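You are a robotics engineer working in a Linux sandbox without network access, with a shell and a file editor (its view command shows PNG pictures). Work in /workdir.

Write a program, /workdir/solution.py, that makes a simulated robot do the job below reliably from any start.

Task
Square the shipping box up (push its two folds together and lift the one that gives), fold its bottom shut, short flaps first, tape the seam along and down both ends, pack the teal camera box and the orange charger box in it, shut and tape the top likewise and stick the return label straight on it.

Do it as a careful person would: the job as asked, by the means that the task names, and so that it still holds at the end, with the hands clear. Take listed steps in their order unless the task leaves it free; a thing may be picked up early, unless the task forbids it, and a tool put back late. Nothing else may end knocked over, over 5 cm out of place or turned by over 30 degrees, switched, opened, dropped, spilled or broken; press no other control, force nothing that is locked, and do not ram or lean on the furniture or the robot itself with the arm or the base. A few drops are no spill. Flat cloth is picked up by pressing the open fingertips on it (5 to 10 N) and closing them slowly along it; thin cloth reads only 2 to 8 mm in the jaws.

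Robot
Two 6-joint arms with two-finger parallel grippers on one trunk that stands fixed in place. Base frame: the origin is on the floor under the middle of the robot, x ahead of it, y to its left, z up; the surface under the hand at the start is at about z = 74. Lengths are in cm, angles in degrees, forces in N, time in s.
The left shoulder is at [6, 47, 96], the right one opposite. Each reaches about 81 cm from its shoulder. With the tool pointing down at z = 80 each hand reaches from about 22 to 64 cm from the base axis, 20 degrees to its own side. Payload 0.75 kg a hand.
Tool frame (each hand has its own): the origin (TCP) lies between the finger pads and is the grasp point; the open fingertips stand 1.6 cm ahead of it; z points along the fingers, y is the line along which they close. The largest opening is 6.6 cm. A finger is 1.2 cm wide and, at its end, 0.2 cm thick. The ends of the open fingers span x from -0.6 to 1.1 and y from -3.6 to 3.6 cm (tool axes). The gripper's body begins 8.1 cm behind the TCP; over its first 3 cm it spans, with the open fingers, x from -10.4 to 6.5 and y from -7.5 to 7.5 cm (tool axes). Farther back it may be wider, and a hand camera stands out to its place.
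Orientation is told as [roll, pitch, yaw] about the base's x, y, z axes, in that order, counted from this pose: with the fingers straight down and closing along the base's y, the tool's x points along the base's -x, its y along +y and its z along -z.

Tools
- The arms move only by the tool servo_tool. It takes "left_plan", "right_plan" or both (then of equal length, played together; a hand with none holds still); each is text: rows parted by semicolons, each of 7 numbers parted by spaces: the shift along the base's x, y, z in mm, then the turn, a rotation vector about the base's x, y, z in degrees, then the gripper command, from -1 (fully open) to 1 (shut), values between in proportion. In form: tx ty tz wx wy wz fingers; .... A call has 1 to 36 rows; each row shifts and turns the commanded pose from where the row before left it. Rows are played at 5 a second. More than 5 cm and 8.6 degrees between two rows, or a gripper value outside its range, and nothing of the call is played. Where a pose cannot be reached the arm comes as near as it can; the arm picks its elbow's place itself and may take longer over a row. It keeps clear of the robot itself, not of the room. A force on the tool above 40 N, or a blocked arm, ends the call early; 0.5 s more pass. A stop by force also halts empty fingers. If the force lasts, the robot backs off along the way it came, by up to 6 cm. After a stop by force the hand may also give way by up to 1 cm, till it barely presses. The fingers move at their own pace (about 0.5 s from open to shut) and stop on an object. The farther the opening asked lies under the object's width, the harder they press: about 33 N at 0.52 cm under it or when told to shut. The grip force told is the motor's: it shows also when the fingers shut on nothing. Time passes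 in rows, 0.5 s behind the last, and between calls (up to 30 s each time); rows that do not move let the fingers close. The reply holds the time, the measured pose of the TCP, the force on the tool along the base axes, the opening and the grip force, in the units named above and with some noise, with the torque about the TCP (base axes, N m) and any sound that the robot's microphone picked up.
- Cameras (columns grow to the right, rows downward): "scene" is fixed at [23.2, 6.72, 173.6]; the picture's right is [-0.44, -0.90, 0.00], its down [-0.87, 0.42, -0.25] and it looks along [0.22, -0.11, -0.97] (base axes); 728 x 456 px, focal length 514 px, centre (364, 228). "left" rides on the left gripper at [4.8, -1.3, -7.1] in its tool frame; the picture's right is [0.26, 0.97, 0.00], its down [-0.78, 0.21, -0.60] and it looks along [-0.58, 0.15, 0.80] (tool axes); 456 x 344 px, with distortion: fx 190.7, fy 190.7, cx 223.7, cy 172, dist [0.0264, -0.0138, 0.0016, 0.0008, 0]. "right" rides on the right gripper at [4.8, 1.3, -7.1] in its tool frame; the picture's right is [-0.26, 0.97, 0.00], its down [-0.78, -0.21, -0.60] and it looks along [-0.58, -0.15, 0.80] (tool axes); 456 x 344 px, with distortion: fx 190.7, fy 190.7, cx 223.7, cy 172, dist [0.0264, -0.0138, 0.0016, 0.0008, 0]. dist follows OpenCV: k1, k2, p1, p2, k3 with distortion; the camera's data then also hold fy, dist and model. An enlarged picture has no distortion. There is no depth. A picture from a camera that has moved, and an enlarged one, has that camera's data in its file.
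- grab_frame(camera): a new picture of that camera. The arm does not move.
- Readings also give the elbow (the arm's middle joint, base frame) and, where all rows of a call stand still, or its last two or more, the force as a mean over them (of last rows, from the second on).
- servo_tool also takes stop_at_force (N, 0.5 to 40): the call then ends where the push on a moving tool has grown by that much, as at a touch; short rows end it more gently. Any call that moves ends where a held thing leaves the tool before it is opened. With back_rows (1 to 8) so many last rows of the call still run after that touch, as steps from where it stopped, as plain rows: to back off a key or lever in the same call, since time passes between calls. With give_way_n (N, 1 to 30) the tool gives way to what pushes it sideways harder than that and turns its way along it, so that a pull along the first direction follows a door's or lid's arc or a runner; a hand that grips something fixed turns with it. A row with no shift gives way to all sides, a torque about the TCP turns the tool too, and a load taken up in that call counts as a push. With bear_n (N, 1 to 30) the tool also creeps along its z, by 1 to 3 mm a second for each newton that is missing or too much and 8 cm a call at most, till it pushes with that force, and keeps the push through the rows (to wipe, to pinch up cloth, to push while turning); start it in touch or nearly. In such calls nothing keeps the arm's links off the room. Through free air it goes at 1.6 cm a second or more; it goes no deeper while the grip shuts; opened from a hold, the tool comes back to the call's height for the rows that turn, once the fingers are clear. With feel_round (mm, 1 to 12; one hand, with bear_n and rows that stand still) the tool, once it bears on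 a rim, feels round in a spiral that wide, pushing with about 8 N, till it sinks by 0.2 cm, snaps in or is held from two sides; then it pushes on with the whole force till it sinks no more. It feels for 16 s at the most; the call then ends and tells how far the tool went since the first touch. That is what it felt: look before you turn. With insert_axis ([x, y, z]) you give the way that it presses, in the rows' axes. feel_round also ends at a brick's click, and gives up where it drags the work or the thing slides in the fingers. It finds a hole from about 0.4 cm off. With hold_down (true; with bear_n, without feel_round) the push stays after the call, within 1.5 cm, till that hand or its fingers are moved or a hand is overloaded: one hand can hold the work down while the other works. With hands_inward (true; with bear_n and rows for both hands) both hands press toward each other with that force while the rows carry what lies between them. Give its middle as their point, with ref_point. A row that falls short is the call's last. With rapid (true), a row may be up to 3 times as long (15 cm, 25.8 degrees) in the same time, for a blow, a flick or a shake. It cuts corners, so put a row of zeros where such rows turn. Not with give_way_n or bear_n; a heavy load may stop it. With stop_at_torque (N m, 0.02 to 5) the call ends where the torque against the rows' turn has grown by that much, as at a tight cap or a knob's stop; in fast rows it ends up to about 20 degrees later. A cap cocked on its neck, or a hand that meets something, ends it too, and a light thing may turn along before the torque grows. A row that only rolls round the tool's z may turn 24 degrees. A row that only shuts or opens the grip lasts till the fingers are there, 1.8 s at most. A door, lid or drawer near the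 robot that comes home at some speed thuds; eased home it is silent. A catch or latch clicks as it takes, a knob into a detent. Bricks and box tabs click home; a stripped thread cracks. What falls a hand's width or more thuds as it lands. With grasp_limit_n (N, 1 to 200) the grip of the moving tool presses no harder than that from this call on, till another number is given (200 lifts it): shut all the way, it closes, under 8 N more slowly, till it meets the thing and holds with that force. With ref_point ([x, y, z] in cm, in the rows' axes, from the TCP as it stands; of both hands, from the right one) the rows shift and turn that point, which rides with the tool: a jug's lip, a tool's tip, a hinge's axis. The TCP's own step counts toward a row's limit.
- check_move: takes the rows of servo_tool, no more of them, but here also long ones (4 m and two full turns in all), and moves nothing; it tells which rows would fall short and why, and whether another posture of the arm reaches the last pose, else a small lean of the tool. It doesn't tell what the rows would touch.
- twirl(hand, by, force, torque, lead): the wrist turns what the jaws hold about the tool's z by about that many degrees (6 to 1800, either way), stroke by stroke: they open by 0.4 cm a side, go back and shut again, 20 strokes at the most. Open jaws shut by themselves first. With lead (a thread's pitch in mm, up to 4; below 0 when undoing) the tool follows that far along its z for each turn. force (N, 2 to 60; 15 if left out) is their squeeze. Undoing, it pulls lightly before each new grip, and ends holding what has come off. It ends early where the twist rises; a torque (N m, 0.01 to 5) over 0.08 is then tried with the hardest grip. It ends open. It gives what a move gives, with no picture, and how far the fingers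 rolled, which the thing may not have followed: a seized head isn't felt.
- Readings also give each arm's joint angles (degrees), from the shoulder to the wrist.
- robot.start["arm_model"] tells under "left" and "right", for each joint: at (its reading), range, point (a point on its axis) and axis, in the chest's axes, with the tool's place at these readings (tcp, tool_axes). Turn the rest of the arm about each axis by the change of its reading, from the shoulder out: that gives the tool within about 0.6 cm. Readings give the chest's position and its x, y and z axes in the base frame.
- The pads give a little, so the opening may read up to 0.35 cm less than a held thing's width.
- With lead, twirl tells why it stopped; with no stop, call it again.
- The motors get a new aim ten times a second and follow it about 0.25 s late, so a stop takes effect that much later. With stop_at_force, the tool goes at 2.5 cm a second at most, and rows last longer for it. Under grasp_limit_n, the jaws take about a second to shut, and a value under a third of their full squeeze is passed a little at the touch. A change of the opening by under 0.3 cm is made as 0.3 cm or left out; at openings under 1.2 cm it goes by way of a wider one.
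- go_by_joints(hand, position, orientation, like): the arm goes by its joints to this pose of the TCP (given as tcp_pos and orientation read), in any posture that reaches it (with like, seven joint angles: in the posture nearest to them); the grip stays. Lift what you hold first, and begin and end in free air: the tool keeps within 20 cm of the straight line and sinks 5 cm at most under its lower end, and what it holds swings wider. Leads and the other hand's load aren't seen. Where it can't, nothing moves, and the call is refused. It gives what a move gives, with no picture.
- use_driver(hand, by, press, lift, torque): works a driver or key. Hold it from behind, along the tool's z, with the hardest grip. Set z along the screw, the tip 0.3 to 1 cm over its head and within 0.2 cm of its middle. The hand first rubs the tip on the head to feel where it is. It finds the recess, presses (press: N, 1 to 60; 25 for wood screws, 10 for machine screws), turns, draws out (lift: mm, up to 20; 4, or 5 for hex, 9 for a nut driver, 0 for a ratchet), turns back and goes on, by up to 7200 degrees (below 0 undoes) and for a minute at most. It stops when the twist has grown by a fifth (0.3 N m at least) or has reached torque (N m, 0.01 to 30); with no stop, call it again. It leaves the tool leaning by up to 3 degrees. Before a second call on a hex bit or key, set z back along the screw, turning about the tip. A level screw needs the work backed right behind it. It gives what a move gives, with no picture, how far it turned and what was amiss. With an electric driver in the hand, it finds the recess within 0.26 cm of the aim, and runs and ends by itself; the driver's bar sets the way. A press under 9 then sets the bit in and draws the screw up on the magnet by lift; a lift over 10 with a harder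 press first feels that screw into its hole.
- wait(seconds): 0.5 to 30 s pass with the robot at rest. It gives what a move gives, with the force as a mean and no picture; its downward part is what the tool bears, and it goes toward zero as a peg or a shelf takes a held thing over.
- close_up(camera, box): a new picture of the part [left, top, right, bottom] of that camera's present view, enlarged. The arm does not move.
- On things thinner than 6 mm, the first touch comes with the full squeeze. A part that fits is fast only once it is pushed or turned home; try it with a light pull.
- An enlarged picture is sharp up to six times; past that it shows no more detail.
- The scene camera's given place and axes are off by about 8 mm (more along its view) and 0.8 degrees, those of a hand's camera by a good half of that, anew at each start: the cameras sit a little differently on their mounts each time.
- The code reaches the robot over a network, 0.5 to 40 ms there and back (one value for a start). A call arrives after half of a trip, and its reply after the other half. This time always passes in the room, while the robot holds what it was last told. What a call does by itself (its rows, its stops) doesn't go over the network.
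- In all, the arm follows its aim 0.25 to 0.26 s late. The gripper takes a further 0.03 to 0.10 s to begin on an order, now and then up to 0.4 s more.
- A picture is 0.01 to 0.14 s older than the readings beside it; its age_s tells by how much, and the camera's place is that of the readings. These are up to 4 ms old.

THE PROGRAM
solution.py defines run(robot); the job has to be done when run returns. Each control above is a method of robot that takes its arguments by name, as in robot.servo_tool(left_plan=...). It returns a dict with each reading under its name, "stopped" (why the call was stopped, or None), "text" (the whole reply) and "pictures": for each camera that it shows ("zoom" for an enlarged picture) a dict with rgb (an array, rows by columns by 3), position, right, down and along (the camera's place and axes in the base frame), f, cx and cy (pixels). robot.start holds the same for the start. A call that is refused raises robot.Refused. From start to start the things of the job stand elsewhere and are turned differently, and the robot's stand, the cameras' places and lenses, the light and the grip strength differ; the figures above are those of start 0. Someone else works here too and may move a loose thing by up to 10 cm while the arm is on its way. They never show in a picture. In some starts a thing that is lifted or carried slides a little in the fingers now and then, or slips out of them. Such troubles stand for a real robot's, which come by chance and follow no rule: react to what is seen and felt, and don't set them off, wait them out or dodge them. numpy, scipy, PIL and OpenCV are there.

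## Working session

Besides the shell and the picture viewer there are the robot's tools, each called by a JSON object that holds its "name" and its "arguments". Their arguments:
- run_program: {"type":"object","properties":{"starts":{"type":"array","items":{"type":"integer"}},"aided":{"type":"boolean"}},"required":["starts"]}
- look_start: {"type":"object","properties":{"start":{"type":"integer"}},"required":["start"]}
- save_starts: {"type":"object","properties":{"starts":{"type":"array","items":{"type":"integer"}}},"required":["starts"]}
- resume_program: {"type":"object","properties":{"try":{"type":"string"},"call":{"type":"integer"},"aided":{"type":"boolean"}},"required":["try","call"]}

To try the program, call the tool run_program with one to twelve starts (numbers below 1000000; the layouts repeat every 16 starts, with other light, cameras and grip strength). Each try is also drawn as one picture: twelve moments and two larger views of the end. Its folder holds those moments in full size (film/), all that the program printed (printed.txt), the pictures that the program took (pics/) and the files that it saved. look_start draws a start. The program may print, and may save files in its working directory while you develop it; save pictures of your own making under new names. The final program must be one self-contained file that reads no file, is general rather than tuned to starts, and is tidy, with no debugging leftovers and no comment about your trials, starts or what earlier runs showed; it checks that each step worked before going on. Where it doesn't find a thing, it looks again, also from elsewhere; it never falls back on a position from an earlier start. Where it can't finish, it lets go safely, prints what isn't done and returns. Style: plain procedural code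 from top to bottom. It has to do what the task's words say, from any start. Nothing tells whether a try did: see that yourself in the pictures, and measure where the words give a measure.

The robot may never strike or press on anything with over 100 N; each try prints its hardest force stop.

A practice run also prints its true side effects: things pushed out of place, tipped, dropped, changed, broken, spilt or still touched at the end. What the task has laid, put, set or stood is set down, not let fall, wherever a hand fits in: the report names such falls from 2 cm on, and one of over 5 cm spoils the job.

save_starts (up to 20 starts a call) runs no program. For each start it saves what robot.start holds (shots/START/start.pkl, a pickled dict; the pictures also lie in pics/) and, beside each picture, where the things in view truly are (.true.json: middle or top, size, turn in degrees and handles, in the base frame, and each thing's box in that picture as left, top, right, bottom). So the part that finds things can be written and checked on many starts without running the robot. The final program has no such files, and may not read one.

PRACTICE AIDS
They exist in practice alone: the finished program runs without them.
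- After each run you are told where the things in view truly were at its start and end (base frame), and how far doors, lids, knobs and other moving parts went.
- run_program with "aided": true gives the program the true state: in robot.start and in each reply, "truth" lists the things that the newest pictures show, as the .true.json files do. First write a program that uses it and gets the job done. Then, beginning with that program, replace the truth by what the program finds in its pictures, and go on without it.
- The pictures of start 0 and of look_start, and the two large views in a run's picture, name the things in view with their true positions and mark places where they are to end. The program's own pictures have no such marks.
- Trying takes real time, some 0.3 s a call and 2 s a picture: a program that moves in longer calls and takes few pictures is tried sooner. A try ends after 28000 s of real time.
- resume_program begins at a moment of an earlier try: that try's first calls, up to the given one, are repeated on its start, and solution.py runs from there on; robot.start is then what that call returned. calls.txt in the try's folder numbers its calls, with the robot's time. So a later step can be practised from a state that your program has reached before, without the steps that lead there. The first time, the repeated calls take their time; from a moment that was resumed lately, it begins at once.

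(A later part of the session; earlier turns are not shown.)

```bash
cd /workdir; cat dev/core.py
```

```text
import math

import cv2
import numpy as np
from scipy import ndimage, optimize
from scipy.spatial.transform import Rotation

HANDS = ('left', 'right')
SIDE = {'left': 1, 'right': -1}
X, Y, Z = np.eye(3)
DOWN = np.diag([-1., 1., -1.])
FREE = np.zeros(3)
EMPTY = (0., FREE, FREE)                    # a hand's load: its weight, its middle and the point that it pushes with
OPEN, SHUT = -1., 1.
TIP = 1.6                                   # fingertips ahead of the TCP
UPPER, FORE, WRIST, CRANK = 30.585, 30., 20., 11.23
LOWEST = np.array([-175, -104, 2, -175, -105, -175.])
HIGHEST = np.array([175, 70, 178, 175, 126, 175.])
HOME = np.array([15., -19., 102.])                   # shoulder and elbow angles of an arm held high at its side
INWARD = np.array([48., -24., 100.])                 # and of one held high toward the middle
FRICTION = np.array([.2, .48, .48, .2, .24, .2])     # degrees that a moving joint trails its aim
SAG = np.array([0, .02, .012, .02, .02, 0])          # degrees per cm of lever under gravity
GIVE = np.array([.5, .27, .21, .7, .45, 5.]) / 100     # degrees that a joint yields per N cm
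S = {}                                      # what the program knows at the moment


class Amiss(Exception):
    """A step has not done what it should."""


# ---------------------------------------------------------------- geometry

def sin(a):
    return np.sin(np.radians(a))


def cos(a):
    return np.cos(np.radians(a))


def unit(v):
    return np.array(v, float) / np.linalg.norm(v)


def wrap(a, period=360.):
    return (a + period / 2) % period - period / 2


def heading(a):
    return np.array([cos(a), sin(a), 0.])


def bearing(v):
    return math.degrees(math.atan2(v[1], v[0]))


def turn(axis, degrees):
    x, y, z = unit(axis)
    k = np.array([[0, -z, y], [z, 0, -x], [-y, x, 0]])
    return np.eye(3) + sin(degrees) * k + (1 - cos(degrees)) * k @ k


def turn_between(a, b):
    return Rotation.from_matrix(b @ a.T).as_rotvec(degrees=True)


def tool(z, x=None, y=None):
    """Tool axes with the fingers along z, and the tool's x or y as near as can be to the one given."""
    z = unit(z)
    if x is None:
        x = np.cross(y, z)
    x = unit(x - z * (np.array(x) @ z))
    return np.column_stack([x, np.cross(z, x), z])


def at_tip(point, axes):
    return np.array(point, float) - TIP * axes[:, 2]


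def gap(width):
    return 1 - 2 * width / 6.6


# ---------------------------------------------------------------- arms

def chain(hand, q):
    """Joint points, joint axes, TCP and tool axes at these joint angles."""
    s = SIDE[hand]
    shoulder = S['shoulder'][hand]
    m = turn(Z, -s * q[0])
    axes = [-s * Z, m[:, 1], m[:, 1]]
    elbow = shoulder + UPPER * m @ [sin(q[1] + CRANK), 0, cos(q[1] + CRANK)]
    m = m @ turn(Y, q[1] + q[2])
    axes.append(-s * m[:, 2])
    wrist = elbow + FORE * m[:, 2]
    m = m @ turn(Z, -s * q[3])
    axes.append(m[:, 1])
    m = m @ turn(Y, q[4])
    axes.append(-s * m[:, 2])
    m = m @ turn(Z, -s * q[5])
    return np.array([shoulder, shoulder, elbow, wrist, wrist, wrist]), np.array(axes), wrist + WRIST * m[:, 2], m


def solve(hand, pos, axes, near=None):
    """Joint angles for a pose: the posture nearest to near, else both postures; None where it is out of reach."""
    s = SIDE[hand]
    d = pos - WRIST * axes[:, 2] - S['shoulder'][hand]
    reach = np.linalg.norm(d)
    if not 5 < reach < UPPER + FORE - .1:
        return None
    slope = math.degrees(math.acos(d[2] / reach))
    q1 = slope - CRANK - math.degrees(math.acos((UPPER ** 2 + reach ** 2 - FORE ** 2) / (2 * UPPER * reach)))
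    q2 = slope - q1 + math.degrees(math.acos((FORE ** 2 + reach ** 2 - UPPER ** 2) / (2 * FORE * reach)))
    m = (turn(Z, bearing(d)) @ turn(Y, q1 + q2)).T @ axes
    q3, q4, q5 = -s * bearing(m[:, 2]), math.degrees(math.acos(np.clip(m[2, 2], -1, 1))), -s * bearing([-m[2, 0], m[2, 1]])
    both = np.array([[-s * bearing(d), q1, q2, q3, q4, q5], [-s * bearing(d), q1, q2, wrap(q3 + 180), -q4, wrap(q5 + 180)]])
    if near is None:
        return both
    both = near + wrap(both - near)
    return both[np.abs(both - near).sum(1).argmin()]


def slack(q):
    """How many degrees the joints stay from their ends."""
    return -99. if q is None else min((q - LOWEST).min(), (HIGHEST - q).min(), q[2] - 14)


def between(a, b, part):
    return a[0] + (b[0] - a[0]) * part, Rotation.from_rotvec(turn_between(a[1], b[1]) * part, degrees=True).as_matrix() @ a[1]


def trace(hand, poses, q):
    """The least slack of the joints on the way through these poses, beginning in posture q."""
    least = slack(q)
    for a, b in zip(poses, poses[1:]):
        count = 1 + int(max(np.linalg.norm(b[0] - a[0]) / 3, np.linalg.norm(turn_between(a[1], b[1])) / 8))
        for k in range(count):
            q, last = solve(hand, *between(a, b, (k + 1) / count), q), q
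            if q is None:
                return -99.
            least = min(least, slack(q), 45 - np.abs(q - last).max())
    return least


def posture(hand, poses):
    """The posture at the first of these poses from which the arm gets through them best, and its slack."""
    both = solve(hand, *poses[0][:2])
    if both is None:
        return None, -99.
    slacks = [trace(hand, poses, q) for q in both]
    best = np.argmax([min(least, 12) - .01 * np.abs(q - S['joints'][hand]).sum() for q, least in zip(both, slacks)])
    return both[best], slacks[best]


def leaning(hand, tip, axes, spare=3):
    """These tool axes, leant toward the shoulder as far as it takes to bring the fingertips to tip."""
    about = np.cross(tip - S['shoulder'][hand], Z)
    for angle in range(0, 70, 2):
        leant = turn(about, angle) @ axes
        if posture(hand, [(at_tip(tip, leant), leant)])[1] > spare:
            return leant
    return axes


def joints(hand):
    return np.delete(np.array(S['now'][hand + '_joint angles'], float), 2) + S['offset'][hand]


def pose(hand):
    """The TCP and the tool axes, put right by what is known of the joints' zero points."""
    q = joints(hand)
    (pos, axes), true, read = reading(hand), chain(hand, q)[2:], chain(hand, q - S['offset'][hand])[2:]
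    return pos + true[0] - read[0], true[1] @ read[1].T @ axes


def call(name, **arguments):
    reply = getattr(S['robot'], name)(**arguments)
    if 'left_tcp_pos' in reply:
        S['now'] = reply
        S['heard'] += str(reply.get('heard') or '')
    return reply


def aim_for(hand, pos, axes, push):
    """The command that brings a soft arm to this pose and makes it push there with this force."""
    last = S['joints'][hand]
    q = solve(hand, pos, axes, last)
    if q is None:
        return pos, axes
    points, joint_axes, tcp, m = chain(hand, q)
    weight, middle, nose = S['load'][hand]
    own, load, levers = (np.cross(joint_axes, tcp + m @ at - points) for at in (FREE, middle, nose))
    change = q - last + .3 * GIVE * (levers @ (push - S['push'][hand]))
    S['joints'][hand], S['push'][hand] = q, push
    S['lead'][hand] = np.clip(S['lead'][hand] + 3 * change, -FRICTION, FRICTION)
    return chain(hand, q - S['offset'][hand] + S['lead'][hand] + SAG * own[:, 2] + GIVE * (levers @ push + weight * load[:, 2]))[2:]


def resync(hand):
    """After a stop the commanded pose is the one that is read."""
    S['aim'][hand], S['goal'][hand], S['joints'][hand] = reading(hand), pose(hand), joints(hand)
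    S['lead'][hand], S['push'][hand] = np.zeros(6), FREE


def row_to(hand, pos, axes, grip, push):
    aim = aim_for(hand, pos, axes, push)
    shift, twist = aim[0] - S['aim'][hand][0], turn_between(S['aim'][hand][1], aim[1])
    part = min(1., 4.95 / max(np.linalg.norm(shift), 1e-9), 8.5 / max(np.linalg.norm(twist), 1e-9))
    S['aim'][hand] = (S['aim'][hand][0] + part * shift,
                      Rotation.from_rotvec(part * twist, degrees=True).as_matrix() @ S['aim'][hand][1])
    S['goal'][hand], S['grip'][hand] = (pos, axes), grip
    return ' '.join('%.3f' % v for v in (*(10 * part * shift), *(part * twist), grip))


def move(step=3.5, twist=7., left=None, right=None, **options):
    """Take one hand or both through lists of (TCP, axes, grip, push); what is None or left out stays as it is."""
    ways = {hand: way for hand, way in zip(HANDS, (left, right)) if way}
    last = {hand: (*S['goal'][hand], S['grip'][hand], S['push'][hand]) for hand in ways}
    rows = []
    for i in range(max(len(way) for way in ways.values())):
        ends, count = {}, 1
        for hand, way in ways.items():
            given = (*way[min(i, len(way) - 1)], None, None, None)
            ends[hand] = [old if new is None else new for old, new in zip(last[hand], given)]
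            count = max(count, np.linalg.norm(ends[hand][0] - last[hand][0]) / step,
                        np.linalg.norm(turn_between(last[hand][1], ends[hand][1])) / twist,
                        np.linalg.norm(ends[hand][3] - last[hand][3]) / 4)
        count = math.ceil(count - 1e-6)
        for k in range(1, count + 1):
            rows.append({hand: (*between(last[hand], end, k / count), end[2], last[hand][3] + (end[3] - last[hand][3]) * k / count)
                         for hand, end in ends.items()})
        last = ends
    for first in range(0, len(rows), 36):
        reply = call('servo_tool', **{hand + '_plan': ';'.join(row_to(hand, *row[hand]) for row in rows[first:first + 36])
                                      for hand in ways}, **options)
        if reply['stopped'] or 'out of reach' in reply['text']:
            for hand in ways:
                resync(hand)
            if reply['stopped']:
                raise Amiss(reply['stopped'])
            break


def go(hand, pos=None, axes=None, grip=None, push=None, **options):
    move(**{hand: [(pos, axes, grip, push)]}, **options)


def shift(hand, by, **options):
    return go(hand, S['goal'][hand][0] + by, **options)


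def set_grip(hand, grip, rows=3, **options):
    move(**{hand: [(None, None, grip)] * rows}, **options)


def force(hand):
    return np.array(S['now'][hand + '_contact_force'], float)


def touch(hand, way=-Z, reach=4., step=.25):
    """Feel along this way in short steps till the hand is held up; gives the TCP there."""
    behind, borne = [], []
    for _ in range(int(reach / step)):
        shift(hand, step * way)
        behind.append((S['goal'][hand][0] - pose(hand)[0]) @ way)
        borne.append(-force(hand) @ way)
        if borne[-1] > 20 or (behind[-1] - min(behind) > .25 and borne[-1] > max(min(borne) + 4, 10)):
            shift(hand, -way * behind[-1])
            return S['goal'][hand][0]
    raise Amiss('the hand met nothing')


def by_joints(hand, q):
    """Send the arm to these joint angles, which also clears any drift of the commanded pose; tells whether it went."""
    like = q - S['offset'][hand]
    pos, axes = chain(hand, like)[2:]
    try:
        call('go_by_joints', hand=hand, position=pos.tolist(), like=np.insert(like, 2, 0).tolist(),
             orientation=Rotation.from_matrix(axes @ DOWN).as_euler('xyz', degrees=True).tolist())
    except S['robot'].Refused:
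        return False
    resync(hand)
    return True


def swing(hand, q):
    """At the high place, turn the wrist to these angles; a flip is made by the joints, with the wrist nearly straight."""
    twist, bend, roll = S['joints'][hand][3:]
    if bend * q[4] < 0 or abs(twist - q[3]) > 100:
        zero = S['offset'][hand][4]
        glide(**{hand: np.append(HOME, (twist, zero + math.copysign(15, bend), roll))})
        any(by_joints(hand, np.append(HOME, (q[3], zero + math.copysign(bent, q[4]), q[5]))) for bent in (12, 6, 20))
    glide(**{hand: np.append(HOME, q[3:])})
    (pos, axes), goal = pose(hand), S['goal'][hand]
    if np.linalg.norm((pos - goal[0]) * [1, 1, .45]) > .7 or np.linalg.norm(turn_between(axes, goal[1])) > 1.8:
        by_joints(hand, np.append(HOME, q[3:]))


def begin(robot):
    start = robot.start
    S.update(robot=robot, now=start, heard='', held=None, aim={}, goal={}, joints={}, lead={}, push={}, grip=dict.fromkeys(HANDS, OPEN))
    S['first'] = {name: value for name, value in start.items() if name.startswith(HANDS)}
    S['shoulder'] = {hand: np.array(start['chest position']) + start['arm_model'][hand]['point'][1] for hand in HANDS}
    S['offset'] = dict.fromkeys(HANDS, np.zeros(6))
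    S['load'] = dict.fromkeys(HANDS, EMPTY)
    S['cameras'] = start['pictures']
    S['mount'] = dict.fromkeys(S['cameras'], np.zeros(6))
    for hand in HANDS:
        resync(hand)


def glide(**targets):
    """Take the arms to these joint angles, each joint turning evenly."""
    count = max(math.ceil(np.abs(q - S['joints'][hand]).max() / 12) for hand, q in targets.items())
    ways = {hand: [chain(hand, S['joints'][hand] + (q - S['joints'][hand]) * (k + 1) / count)[2:] for k in range(count)]
            for hand, q in targets.items() if np.abs(q - S['joints'][hand]).max() > 1}
    if ways:
        move(**ways, step=4.5, twist=8)


def park(*hands):
    glide(**{hand: np.append(HOME, S['joints'][hand][3:]) for hand in hands})


def ready(**ways):
    """By way of the high place at their sides, bring hands to the first of these poses, in the posture that suits the rest."""
    postures = {hand: posture(hand, way)[0] for hand, way in ways.items()}
    if any(q is None for q in postures.values()):
        raise Amiss('it is out of reach')
    park(*ways)
    for hand, q in postures.items():
        swing(hand, q)
    glide(**postures)


def reading(hand, reply=None):
    """The TCP and the tool axes as they are read."""
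    reply = reply or S['now']
    return (np.array(reply[hand + '_tcp_pos'], float),
            Rotation.from_euler('xyz', reply[hand + '_orientation'], degrees=True).as_matrix() @ DOWN)


def pinch(hand, least, most, what):
    """Shut the fingers, and see that they hold something between so thin and so thick."""
    set_grip(hand, SHUT, 5)
    if not least < S['now'][hand + '_width'] < most:
        raise Amiss('the fingers missed ' + what)


def let_go():
    """Set down what is held, draw both hands back and up from the work, and park them."""
    for hand in HANDS:
        if np.abs(S['joints'][hand][:3] - HOME).max() > 1:
            if S['held'] == hand and S['now'][hand + '_width'] > 1:
                go(hand, push=FREE)
                touch(hand, reach=30, step=.7)
            pos, axes = pose(hand)
            width = S['now'][hand + '_width']
            back = pos - 5 * axes[:, 2] + 2 * Z
            move(**{hand: [(pos, axes, gap(min(width + 1.5, 6.6)) if width > .1 else None, FREE)] * 3 + [(back,), (back + 6 * Z,)]}, step=1.5)
    S['held'], S['load'] = None, dict.fromkeys(HANDS, EMPTY)
    park(*HANDS)
```

```bash
cd /workdir; cat dev/steps.py
```

```text
TAKE, GRASP = turn(Y, 97), turn(Y, 94)      # the tool's axes in those of the tape gun: as it lies, as it hangs
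HOLD = np.array([.8, -1.7, -6.5])           # the TCP in the gun's axes
NOSE = GRASP.T @ ([0, -5, 14] - HOLD)       # the gun's roller in the tool's axes
ON_FLAPS, UPRIGHT = 18.1, 10.3              # the height of the box's upper rim as it stands on its open flaps, and upright
CLEAR = 21.                                 # the box is worked on to the right of this y


def lean(toward, degrees):
    """The way the fingers point when they lean by so much from straight down toward this level direction."""
    return toward * sin(degrees) - Z * cos(degrees)


def either_roll(hand, tips, z, **side):
    """Of the two ways to roll the tool about z, the one that suits these fingertip places better."""
    axes = tool(z, **side)
    return max((axes, axes @ np.diag([-1, -1, 1])),
               key=lambda a: min(posture(hand, [(at_tip(t, a), a) for t in tips])[1], 15) - 20 * a[2, 0])


def drag_flat(c, u, v, to, to_u):
    spin = turn(Z, wrap(bearing(to_u) - bearing(u)))
    spots = {'right': -20 * u, 'left': -u}
    ways = {}
    for hand, spot in spots.items():
        axes = either_roll(hand, [c + spot, to + spin @ spot], lean(-u, 40) if hand == 'left' else lean(u, 15), y=v)
        ways[hand] = [(at_tip(c + spot + 1.2 * Z, axes), axes), (at_tip(to + spin @ spot + 1.2 * Z, spin @ axes), spin @ axes)]
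    ready(**{hand: [(way[0][0] + 12 * Z, way[0][1]), *way] for hand, way in ways.items()})
    move(**{hand: [(way[0][0] + 4 * Z, None, OPEN), (way[0][0] + 1.2 * Z,)] for hand, way in ways.items()}, step=2)
    heights = {hand: touch(hand)[2] for hand in HANDS}
    move(**{hand: [(None, None, None, -8 * Z), (np.append(way[1][0][:2], heights[hand]), way[1][1])] for hand, way in ways.items()},
         step=1.2, twist=3)
    go('right', push=FREE)
    move(right=[(S['goal']['right'][0] + 10 * Z,)], left=[(None, None, None, -20 * Z)])


def bend_back_flap(c, u, v, tilt=50):
    edge, hinge = c - 16 * u - 13.1 * v, c - 16 * u - 5.1 * v + .9 * Z
    axes = tool(lean(v, tilt), x=-u)
    lower = axes[:, 1] * np.sign(-axes[2, 1])
    at = lambda point: at_tip(point, axes) - 3.3 * lower
    way = [(at(edge - 8 * u + 15 * Z), axes), (at(edge), axes), (at(edge + 12 * v + 6 * Z), axes)]
    ready(right=way)
    move(right=[(at(edge - 1.2 * v + 6 * Z), None, OPEN), (at(edge - 1.2 * v + 1.2 * Z),)], step=2)
    down = touch('right')
    off = Z * (down - at(edge))[2]
    move(right=[(down + .7 * Z,), (down + .2 * Z,), (down + .2 * Z + 2.3 * v,)], step=.4)
    move(right=[(down + .9 * Z + 2.3 * v,), (down + Z + 3.7 * v,)], step=.3)
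    arc = lambda a: at(hinge + 6 * (Z * sin(a) - v * cos(a))) + off
    move(right=[(arc(a),) for a in range(10, 161, 10)], step=1.1)
    call('wait', seconds=3)
    move(right=[(arc(a),) for a in (140, 120, 100, 80)] + [(arc(60) - 3 * v,)], step=2)


def crack_walls(c, u, v):
    axes = tool(lean(unit(v + .3 * u), 42), x=-u)
    pin = c - 8.3 * u - 8.3 * v
    move(right=[(None, None, SHUT), (at_tip(pin - 3 * v + 5 * Z, axes), axes), (at_tip(pin + 1.6 * Z, axes),)], step=2)
    touch('right')
    go('right', push=-20 * Z)
    go('left', push=FREE)
    shift('left', 10 * Z + 6 * u)
    hold = c - 7 * u - 5.4 * v + 6.8 * Z
    pinch = either_roll('left', [hold], lean(-u, 45), y=v)
    move(left=[(hold - 7 * pinch[:, 2], pinch, gap(5)), (hold,)], step=2)
    set_grip('left', SHUT, 4)
    lifted = lambda a: (hold + 16 * (u * (1 - cos(a)) + Z * sin(a)),)
    move(left=[lifted(a) for a in (5, 10, 20, 30, 45)], step=1.2)
    go('right', push=FREE)
    move(right=[(S['goal']['right'][0] + Z,), (S['goal']['right'][0] - 4 * v + 5 * Z,)], step=2)
    move(left=[lifted(a) for a in (30, 20, 12)], step=1.5)
    set_grip('left', OPEN)
    move(left=[(S['goal']['left'][0] - 9 * S['goal']['left'][1][:, 2],)], right=[(S['goal']['right'][0] + 12 * Z - 8 * u,)])


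def push_folds(c, u, v, slide):
    fold, knee = c + 11.2 * u, c - 11 * u + .35 * Z
    stop = either_roll('left', [fold, fold - slide * u], lean(-u, 38), x=v)
    slid = lambda a: -u * slide * (1 - cos(min(a, 90)))

    def nest(a, side):
        tilt = 27 if a <= 90 else math.degrees(math.asin(.42 * sin(a)))
        axes = tool(lean(u, tilt), x=side * v)
        along = u * cos(a) - Z * sin(a)
        corner = knee + slid(a) - 16 * along - .45 * (u * sin(a) + Z * cos(a))
        tip = corner + 2.5 * (axes[:, 2] if a < 90 - tilt else along)
        tip[2] = max(tip[2], S['table'] + .3)
        return at_tip(tip, axes) + 3.3 * (u * cos(tilt) + Z * sin(tilt)), axes
    side = max((1, -1), key=lambda side: posture('right', [nest(a, side) for a in range(5, 170, 20)])[1])
    start, axes = nest(6, side)
    start = start - 3 * u
    ready(right=[(start + 12 * Z, axes)] + [nest(a, side) for a in range(5, 170, 20)],
          left=[(at_tip(fold + 4 * u + 16 * Z, stop), stop), (at_tip(fold, stop), stop)])
    move(left=[(at_tip(fold + 1.5 * u + 8 * Z, stop), stop, SHUT), (at_tip(fold + 1.5 * u + 1.2 * Z, stop),)],
         right=[(start + 5 * Z, None, OPEN), (start + .5 * Z,)], step=2)
    down = touch('left') + TIP * stop[:, 2] + .2 * Z - 2.2 * u
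    stopping = lambda a: (at_tip(down + slid(a), turn(v, -max(a - 60, 0) / 4) @ stop), turn(v, -max(a - 60, 0) / 4) @ stop)
    shove = lambda a: min(a / 9, 7) * u
    for part in ((6, 12, 20, 30, 40, 50, 60), (70, 80, 90, 98, 106)):
        move(right=[(*nest(a, side), None, shove(a)) for a in part], left=[(*stopping(a), None, -shove(a)) for a in part], step=1.2)
    move(right=[(None, None, None, 3 * u - 8 * Z)], left=[(None, None, None, FREE)])
    move(left=[(S['goal']['left'][0] + 8 * u + 5 * Z,), (S['goal']['left'][0] + 18 * u + 14 * Z,)])
    move(right=[(*nest(a, side), None, 2 * u - 4 * Z) for a in (115, 127)], step=1.2)
    call('wait', seconds=25)
    move(right=[(*nest(a, side), None, FREE) for a in range(120, 60, -10)], step=1.5)
    shift('right', 8 * Z - 4 * u)


def stand_up(c, u, v, to, to_u):
    """Pinch the right short flap of the lying box and roll the box onto its far end."""
    spin = wrap(bearing(to_u) - bearing(u))
    axes = tool(lean(v, 68), x=-Z)
    hold, heel = c - 10.8 * u - 10.2 * v + 11 * Z, c + 13.1 * v

    def rolled(a, up=0.):
        m = turn(Z, spin * a / 90) @ turn(u, a)
        return heel + (to - 8 * np.cross(to_u, Z) - heel) * a / 90 + up * Z + m @ (hold - heel), m @ axes
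    way = [rolled(a, 1.) for a in range(0, 91, 10)]
    ready(right=[(hold - 7 * axes[:, 2] + 6 * Z - 12 * u, axes), (hold - 6 * axes[:, 2], axes), *way])
    move(right=[(hold - 6 * axes[:, 2], None, OPEN), (hold,)], step=2)
    set_grip('right', SHUT, 4)
    move(right=way, step=1.5, twist=4)
    move(right=[rolled(90, -.2)], step=.4)
    set_grip('right', gap(4))
    go('right', S['goal']['right'][0] + 6 * Z, tool(lean(to_u, 10), x=-X))


def on_short_flap(hand, c, u, rim, a, off=0., hold=False):
    """The pose and push of a hand whose shut fingertips bear on its short flap at angle a, or stand off it.

    A hand that is to hold the flap ends near the hinge and leant back, out of the long flaps' way."""
    out = SIDE[hand] * u
    if hold:
        a = min(a, 124)
        radius, slant = np.interp(a, (0, 40, 100), (7, 6, 4.3)), np.interp(a, (0, 100), (30, 44))
    else:
        radius, slant = np.interp(a, (0, 40, 90), (7, 6, 5.5)), np.interp(a, (0, 90, 150), (30, 22, 0) if hand == 'left' else (8, 12, 0))
    outer = out * cos(a) + Z * sin(a)
    tip = c + 11.2 * out + (2.5 + .7 * hold) * np.cross(u, Z) + (rim - .3) * Z + radius * (Z * cos(a) - out * sin(a)) + (.6 + off) * outer
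    axes = tool(lean(-out, slant), x=-out)
    if hand == 'right':
        axes = turn(u, -np.interp(a, (0, 80, 120), (28, 12, 0))) @ axes
    axes = leaning(hand, tip, axes)
    return at_tip(tip, axes), axes, None, -outer * (0 if off else np.interp(a, (0, 12, 40, 90), (2, 6, 5, 3)))


def fold_short_flaps(c, u, rim, hold):
    """Push both short flaps in at once, so far down into the box that they spring back to about level.

    With hold, the near flap meets what is packed before that, and the left hand stays on it."""
    at = lambda hand, a, off=0.: on_short_flap(hand, c, u, rim, a, off, hold and hand == 'left')
    angles = range(0, 151, 10)
    ready(**{hand: [(at(hand, 0, 4)[0] + 3 * Z, at(hand, 0, 7)[1])] + [at(hand, a) for a in angles] for hand in HANDS})
    move(**{hand: [(*at(hand, 0, 4)[:2], SHUT), at(hand, 0, 1)] for hand in HANDS}, step=1.5)
    for part in (angles[:4], angles[4:10], angles[10:]):
        move(**{hand: [at(hand, a) for a in part] for hand in HANDS}, step=.7)
    call('wait', seconds=20)
    move(**{hand: [at(hand, a, .1) for a in (140, 120, 100, 90)] + [at(hand, 90, 6), at(hand, 80, 10)]
            for hand in HANDS[hold:]}, step=1.5)
    if hold:
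        go('left', push=-11 * Z)


def on_long_flap(hand, c, u, rim, a, off=0.):
    """The pose and push of a hand whose shut fingertips bear on its long flap at angle a, or stand off it."""
    out = SIDE[hand] * np.cross(u, Z)
    axes = tool(lean(unit(-out - .1 * u), np.interp(a, (-45, 40), (75, 55))), x=-Z)
    radius, outer = np.interp(a, (-40, 0, 40, 90), (6.2, 6.8, 6.4, 5.7)), out * cos(a) + Z * sin(a)
    along = np.interp(a, (30, 80), (2, 5.5 if hand == 'left' else 0))
    tip = c + along * u + 8.2 * out + rim * Z + radius * (Z * cos(a) - out * sin(a)) + (.4 + off) * outer
    return at_tip(tip, axes), axes, None, -outer * (0 if off else np.interp(a, (-40, 0, 80, 90), (1, 2, 4, 10)))


def push_long_flap(hand, c, u, rim, rest):
    """Push a long flap down from where it rests, and stay on it."""
    at = lambda a, off=0.: on_long_flap(hand, c, u, rim, a, off)
    way = [at(a) for a in (*np.arange(rest, 85, 10), 90)]
    ready(**{hand: [(at(rest, 5)[0] + 5 * Z + 3 * SIDE[hand] * np.cross(u, Z), way[0][1]), *way]})
    move(**{hand: [(*at(rest, 4)[:2], SHUT), at(rest, 1)]}, step=1.5)
    for part in (way[:4], way[4:]):
        move(**{hand: part}, step=.5)


def hold_seam(c, u, rim):
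    """Move the left fingertips onto the seam, where they hold both long flaps, and take the right hand away."""
    v = np.cross(u, Z)
    left, right = (on_long_flap(hand, c, u, rim, 90)[0] for hand in HANDS)
    move(left=[(None, None, None, FREE), (left + .8 * Z,), (left + .8 * Z - 4.2 * v,), (left - 4.2 * v,), (None, None, None, -10 * Z)], step=.7)
    move(right=[(None, None, None, FREE), (right + 2 * Z,), (right + 10 * Z - 8 * v,)], step=2)


def shut_bottom(c, u, rim, angles, to, to_u):
    """Crease and fold the long flaps of the light, empty box one after the other, while the other hand holds it."""
    styles = pinch_long_flaps(c, u, rim, angles, (-5, 38), to, to_u)
    for hand, first, most in (('right', angles[1], 38), ('left', angles[0], -5)):
        rest = .55 * most + .45 * first
        at = lambda a, back=0.: pinching(hand, to, to_u, rim, styles[hand], a, back)
        move(**{hand: [at(a) for a in np.linspace(first, most, 7)]}, step=.6, twist=4)
        move(**{hand: [at(rest), *[(None, None, gap(4.5))] * 3, at(rest, 7)]}, step=1.5, twist=5)
        push_long_flap(hand, to, to_u, rim, rest)
    hold_seam(to, to_u, rim)


def shut_top(c, u, rim, angles):
    fold_short_flaps(c, u, rim, True)
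    push_long_flap('right', c, u, rim, angles[1])
    pos, axes = S['goal']['left']
    move(left=[(None, None, None, FREE), (pos - 5 * axes[:, 2] + Z,), (pos - 12 * axes[:, 2] + 4 * Z,)], step=1.)
    push_long_flap('left', c, u, rim, angles[0])
    hold_seam(c, u, rim)


def carry(c, u, rim, to, to_u):
    """Pinch the right short flap of the empty, open box and stand the box elsewhere."""
    v, spin = np.cross(u, Z), wrap(bearing(to_u) - bearing(u))
    hold = -11.2 * u - 2 * v + (rim + 4.5) * Z

    def carried(axes, part, up=0.):
        m = turn(Z, spin * part)
        return c + (to - c) * part + m @ hold + up * Z, m @ axes
    axes = max((tool(lean(v, 22), y=side * u) for side in (1, -1)),
               key=lambda axes: posture('right', [carried(axes, part) for part in (0, .3, .6, 1)])[1])
    way = [carried(axes, part, 1.2) for part in np.linspace(0, 1, 7)]
    ready(right=[(c + hold - 8 * axes[:, 2], axes), *way])
    move(right=[(None, None, OPEN), carried(axes, 0)], step=2)
    set_grip('right', SHUT, 4)
    move(right=way, step=1.2, twist=4)
    move(right=[carried(axes, 1, -.2)], step=.4)
    set_grip('right', gap(4))
    shift('right', -8 * S['goal']['right'][1][:, 2])


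def spread_long_flaps(c, u, rim, to, to_u):
    """Slide the box to its place and bend both long flaps outward, so that a hand fits in between them."""
    styles = pinch_long_flaps(c, u, rim, (0, 0), (-62, -62), to, to_u)
    at = lambda hand, a, back=0.: pinching(hand, to, to_u, rim, styles[hand], a, back)
    move(**{hand: [at(hand, a) for a in (-15, -30, -45, -62, -45, -33)] for hand in HANDS}, step=.6, twist=4)
    move(**{hand: [(None, None, gap(4.5))] * 3 + [at(hand, -33, 7)] for hand in HANDS}, step=2)


def pinching(hand, c, u, rim, style, a, back=0.):
    """The pose in which a hand has its long flap, standing at angle a, between the fingers."""
    roll, slant = style
    m, axes = turn(u, -SIDE[hand] * a), tool(lean(-u, slant), x=roll * u)
    return c + (3 + 3.5 * SIDE[hand]) * u + SIDE[hand] * 8.2 * np.cross(u, Z) + rim * Z + m @ (5.5 * Z - back * axes[:, 2]), m @ axes


def pinch_long_flaps(c, u, rim, angles, then, to, to_u):
    """Pinch both long flaps, which stand at these angles, and slide the box to its place; gives the hands' styles."""
    styles, ways, spin = {}, {}, wrap(bearing(to_u) - bearing(u))
    for hand, first, later in zip(HANDS, angles, then):
        choices = {style: [pinching(hand, c, u, rim, style, first, 7)]
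                   + [pinching(hand, c + (to - c) * part, turn(Z, spin * part) @ u, rim + up, style, first)
                      for part, up in ((0, 0), (0, .5), (.5, .5), (1, .5), (1, 0))]
                   + [pinching(hand, to, to_u, rim, style, a) for a in np.linspace(first, later, 5)]
                   for style in ((1, 28), (-1, 28), (1, 12), (-1, 12))}
        styles[hand] = max(choices, key=lambda style: posture(hand, choices[style])[1])
        ways[hand] = choices[styles[hand]]
    ready(**ways)
    move(**{hand: [(None, None, OPEN), way[1]] for hand, way in ways.items()}, step=2)
    move(**{hand: [(None, None, SHUT)] * 4 for hand in HANDS})
    move(**{hand: way[2:6] for hand, way in ways.items()}, step=.7, twist=3)
    return styles


def gun_axes(m, psi):
    """The gun's axes when it is drawn along m with its nose sloping down and back by psi."""
    return tool(-m * cos(psi) - Z * sin(psi), y=-m * sin(psi) + Z * cos(psi))


def take_gun(g, a, m):
    """Grip the lying gun by its handle and raise it over its nose till it hangs."""
    lying, hold = tool(a, y=np.cross(Z, a)), HOLD
    nose = np.array([[x, -5 + 1.3 * sin(k), 14 + 1.3 * cos(k)] for x in (2.9, -2.5) for k in range(0, 360, 30)])
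    foot = g + lying @ [0, -5, 14]

    def raised(part):
        _, axes = between((g, lying), (g, gun_axes(m, 75)), part)
        pos = foot - 12 * part * X + max(-42 - foot[1], 0) * part ** 2 * Y + axes @ (hold - [0, -5, 14])
        pos[2] = S['table'] - ((nose - hold) @ axes[2]).min() + .2 * part
        return pos, axes @ TAKE
    way = [raised(k / 10) for k in range(11)]
    start, axes = way[0]
    ready(right=[(start + 12 * Z, axes), *way])
    move(right=[(start - 5 * axes[:, 2], None, OPEN), (start,)], step=1.5)
    set_grip('right', SHUT, 5)
    for part in (way[:3], way[3:6], way[6:]):
        move(right=part, step=1.2, twist=4)
    S['load']['right'] = (5.5, GRASP.T @ -hold, NOSE)
    shift('right', 12 * Z, step=1.5)
    return way


def tape_seam(c, m, rim):
    """Draw the gun up the far wall, along the seam and down the near wall, and cut the tape there.

    The roller presses on a wall when the hand is rolled on past the gun's slope, so that the handle wedges in the jaws."""
    v, aim, steer = np.cross(m, Z), 0., 0.

    def at(s, z, psi, push=FREE, cant=0.):
        axes = gun_axes(m, psi) @ GRASP
        return c + s * m + steer * v + (rim + z) * Z - axes @ NOSE, axes @ turn(Z, cant), None, push

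    def roller():
        pos, axes = pose('right')
        gaping = max(S['now']['right_width'] - width, 0)
        torque = (axes.T @ S['now']['right_wrist_torque'])[2]
        return np.array([m, v, Z]) @ (pos + axes @ turn(Z, math.copysign(gaping * (50 - 31 * gaping), torque)) @ NOSE - c - rim * Z)

    def draw(*way, step=.4):
        nonlocal steer
        reply = move(right=[at(*place) for place in way], step=step, twist=3)
        steer = np.clip(steer + .5 * (aim - roller()[1]), aim - 2, aim + 2)
        return str(reply.get('heard'))

    def wedge(s, z, psi, side):
        """Roll the hand on till the tape takes; gives the roll that holds it there, or None."""
        for cant in side * np.arange(0, most, 3.5):
            if 'rip' in draw((s, z, psi, 4.5 * side * m, cant)):
                return cant + 3 * side
        return None
    pos, axes = at(-14.8, -3.7, 78)[:2]
    move(right=[(pos - 14 * v, axes), (pos,)], step=1.5, twist=4)
    width, most = S['now']['right_width'], np.interp(S['now']['right_grasp_force'], (18, 33), (29, 15))
    for aim in (0, -1.4, 1.4, 0):
        steer = aim
        draw((-14.3, -3.7, 78))
        draw((-13.2, -3.7, 78))
        cant = wedge(-12.65, -3.7, 78, 1)
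        if cant is not None:
            break
        draw((-12.65, -3.7, 78), (-14.3, -3.7, 78))
    for k, z in enumerate((-5.2, -3, -1.2, .2)):
        draw((-12.65, z, 78, 4.5 * m, cant + k))
    draw((-12.65, .4, 78, 3 * m))
    edge = roller()[0] + 1.3
    for high in (3.6, 4.4, 5.2):
        draw((edge - 1.3, high, 78, m), (edge + 2.2, high, 78))
        if roller()[0] > edge + .7:
            break
    draw((edge + 2.2, 2, 78), (edge + 2.2, 2, 78, -7 * Z))
    draw((edge + 5, 2, 78, -8 * Z))
    held = S['goal']['left'][0]
    move(left=[(None, None, None, FREE), (held + 1.5 * Z,), (held + 1.5 * Z + 6.5 * v,), (held + 6.5 * v,), (None, None, None, -8 * Z)], step=.7)
    for s, psi in ((-2, 72), (2, 64), (6, 52), (9.5, 38)):
        draw((s, 2, psi, -7.5 * Z), step=.5)
    level = roller()[2]
    for s in np.arange(10.1, 15.7, .6):
        draw((s, 2, 38, -7 * Z))
        if roller()[2] < level - .8:
            break
    draw((14, -1.5, 36), (13.2, -1.5, 36))
    cant = wedge(12.65, -1.8, 36, -1)
    for k, z in enumerate((-3.4, -5)):
        draw((12.65, z, 36, -4.5 * m, cant - k))
    for psi in range(42, 73, 5):
        if 'snap' in draw((12.65, -5, psi, -4.5 * m, cant)):
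            break
    move(right=[at(12.65, -5, psi), at(14.5, -5, psi), at(14.5, 5, 62)], step=1.)


def return_gun(way):
    """Lay the gun down the way that it was raised."""
    pos, axes = way[-1]
    move(right=[(S['goal']['right'][0] - 16 * Y,), (pos + 8 * Z, axes), (pos + 1.5 * Z,)], step=2, twist=5)
    S['load']['right'] = EMPTY
    move(right=way[::-1], step=1.2, twist=4)
    set_grip('right', OPEN)
    shift('right', 12 * Z)


def turn_over(c, u, to):
    """Hold the box between both hands by its long walls and roll it half round, its open end swinging toward the robot."""
    v = np.cross(u, Z)
    corners = np.array([side * 11.2 * u + z * Z for side in (1, -1) for z in (-11.5, 6.8)])

    def holding(hand, a, out=0., up=0.):
        m, tilt = turn(v, a), np.interp(a, (0, 180), (13, -13))
        axes = tool(m @ (-SIDE[hand] * v * cos(tilt) - Z * sin(tilt)), x=m @ Z)
        return at_tip(c + (to - c) * a / 180 + (up - (corners @ m[2]).min()) * Z + SIDE[hand] * (8.2 + out) * v, axes), axes
    ways = {hand: [holding(hand, a, 0, .8) for a in range(0, 181, 10)] for hand in HANDS}
    ready(**{hand: [holding(hand, 0, 5, 8), *way] for hand, way in ways.items()})
    move(**{hand: [(*holding(hand, 0, 4), OPEN), holding(hand, 0, 1)] for hand in HANDS}, step=2)
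    move(**{hand: [holding(hand, 0), (None, None, None, -10 * SIDE[hand] * v)] for hand in HANDS}, step=.4)
    for part in (slice(0, 5), slice(5, 10), slice(10, 15), slice(15, 19)):
        move(**{hand: way[part] for hand, way in ways.items()}, step=1.2, twist=5)
    move(**{hand: [holding(hand, 180, 0, -.7)] for hand in HANDS}, step=.4)
    move(**{hand: [(None, None, None, FREE), holding(hand, 180, 1.5), holding(hand, 180, 5, 3), holding(hand, 180, 7, 14)] for hand in HANDS}, step=1.2)


def holding_item(place, along, height, up=0.):
    """The left hand's pose on a small box that stands at this place, with the hand's camera toward along."""
    axes = tool(lean(-along, 14), x=along)
    return place + (height - .3 + up) * Z, axes


def pack(name, c, u, slot, cant):
    v, height = np.cross(u, Z), SIZE[name][2]
    place, along = see_item(name)

    def at(s, up):
        pos, axes = holding_item(c + s * u - v + .7 * Z, v, height, up + 2.5 * sin(cant))
        return pos, turn(v, cant) @ axes

    def carried(pos, axes):
        return pos, leaning('left', pos + TIP * axes[:, 2], axes, 12)
    drop = [carried(*at(slot / 2, 19)), carried(*at(slot / 2, 12)), at(slot / 2, 5), at(slot, 5), at(slot, 0)]
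    ways = [[holding_item(place, side * along, height, up) for up in (12, 0, 19)] + drop for side in (1, -1)]
    way = max(ways, key=lambda way: posture('left', way)[1])
    ready(left=way)
    move(left=[(None, None, OPEN), (way[1][0] + 3 * Z,)], step=2)
    move(left=way[1:2], step=.8)
    set_grip('left', SHUT, 4)
    move(left=way[2:4], step=2, twist=6)
    move(left=way[4:7], step=1.2)
    move(left=[way[7], (way[7][0] - .3 * Z,)], step=.5)
    set_grip('left', gap(5.8))
    move(left=way[6:2:-1], step=1.5)


def slide_box(c, u, rim, angles, to, to_u):
    styles = pinch_long_flaps(c, u, rim, angles, angles, to, to_u)
    move(**{hand: [(None, None, gap(4.5))] * 3 + [pinching(hand, to, to_u, rim, styles[hand], a, 7)] for hand, a in zip(HANDS, angles)}, step=2)


def holding_label(tip, along, tilt, roll):
    """The left hand's pose with its fingertips at tip on a label that leaves them toward along, sloping down by tilt."""
    ahead = along * cos(tilt) - Z * sin(tilt)
    normal = along * sin(tilt) + Z * cos(tilt)
    axes = tool(turn(normal, -24) @ ahead, y=roll * normal)
    return at_tip(tip, axes), axes


def take_label(g, along, c, u):
    """Pinch the label where it overhangs the feeder and peel it off; gives the hand's roll."""
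    tab = g - 4.1 * along
    ways = {roll: [holding_label(tab - back * along + up * Z, along, 25, roll) for back, up in ((7, 8), (4, 0), (0, 0), (1, 4.5), (2, 10), (6, 16))]
            + [holding_label(c + 2 * u - 4 * np.cross(u, Z) + up * Z, -u, tilt, roll) for up, tilt in ((23, 25), (13, 40))] for roll in (1, -1)}
    roll = max(ways, key=lambda roll: posture('left', ways[roll])[1])
    way = ways[roll]
    ready(left=way)
    move(left=[(*way[1], gap(3.5))], step=2)
    move(left=[way[2]], step=.6)
    set_grip('left', SHUT, 4)
    move(left=way[3:6], step=.7)
    return roll


def stick_label(c, u, rim, roll):
    """Lay the label on the right long flap, far end first, pin it there, let go of it and pat it down."""
    v = np.cross(u, Z)
    middle, axes = c + rim * Z - 4.2 * v, tool(lean(unit(v + .3 * u), 35), x=-Z)
    held = lambda s, up, tilt=40: holding_label(middle + s * u + up * Z, -u, tilt, roll)
    on = lambda s, across, up=0., push=0.: (at_tip(middle + s * u + across * v + (up + .2) * Z, axes), axes, SHUT, -push * Z)
    ready(right=[on(-4, -6, 12), on(-5, 0), on(5, 0)])
    move(left=[held(1.2, 12, 25)], step=1.5, twist=4)
    move(left=[held(1.2, 6.3, 28), held(2, 5, 30), held(2.7, 3.7, 35), held(3.3, 2.5)], step=.4, twist=2)
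    move(right=[on(-4.3, 0, 2), on(-4.3, 0), on(-4.3, 0, 0, 5)], step=1)
    set_grip('left', gap(1.5))
    move(left=[held(7, 3.5), held(11, 8)], step=.5)
    park('left')
    move(right=[on(-4.3, 0), on(-4.3, 0, 1.5)], step=.7)
    for across in (0, 2.3, -2.3):
        move(right=[on(s, across, up, push) for s in np.linspace(-4.6, 4.6, 3 if across else 5)
                    for up, push in ((1.5, 0), (0, 0), (0, 8), (0, 8), (0, 8), (0, 0), (1.5, 0))], step=.8)
    shift('right', 8 * Z - 5 * v)
```

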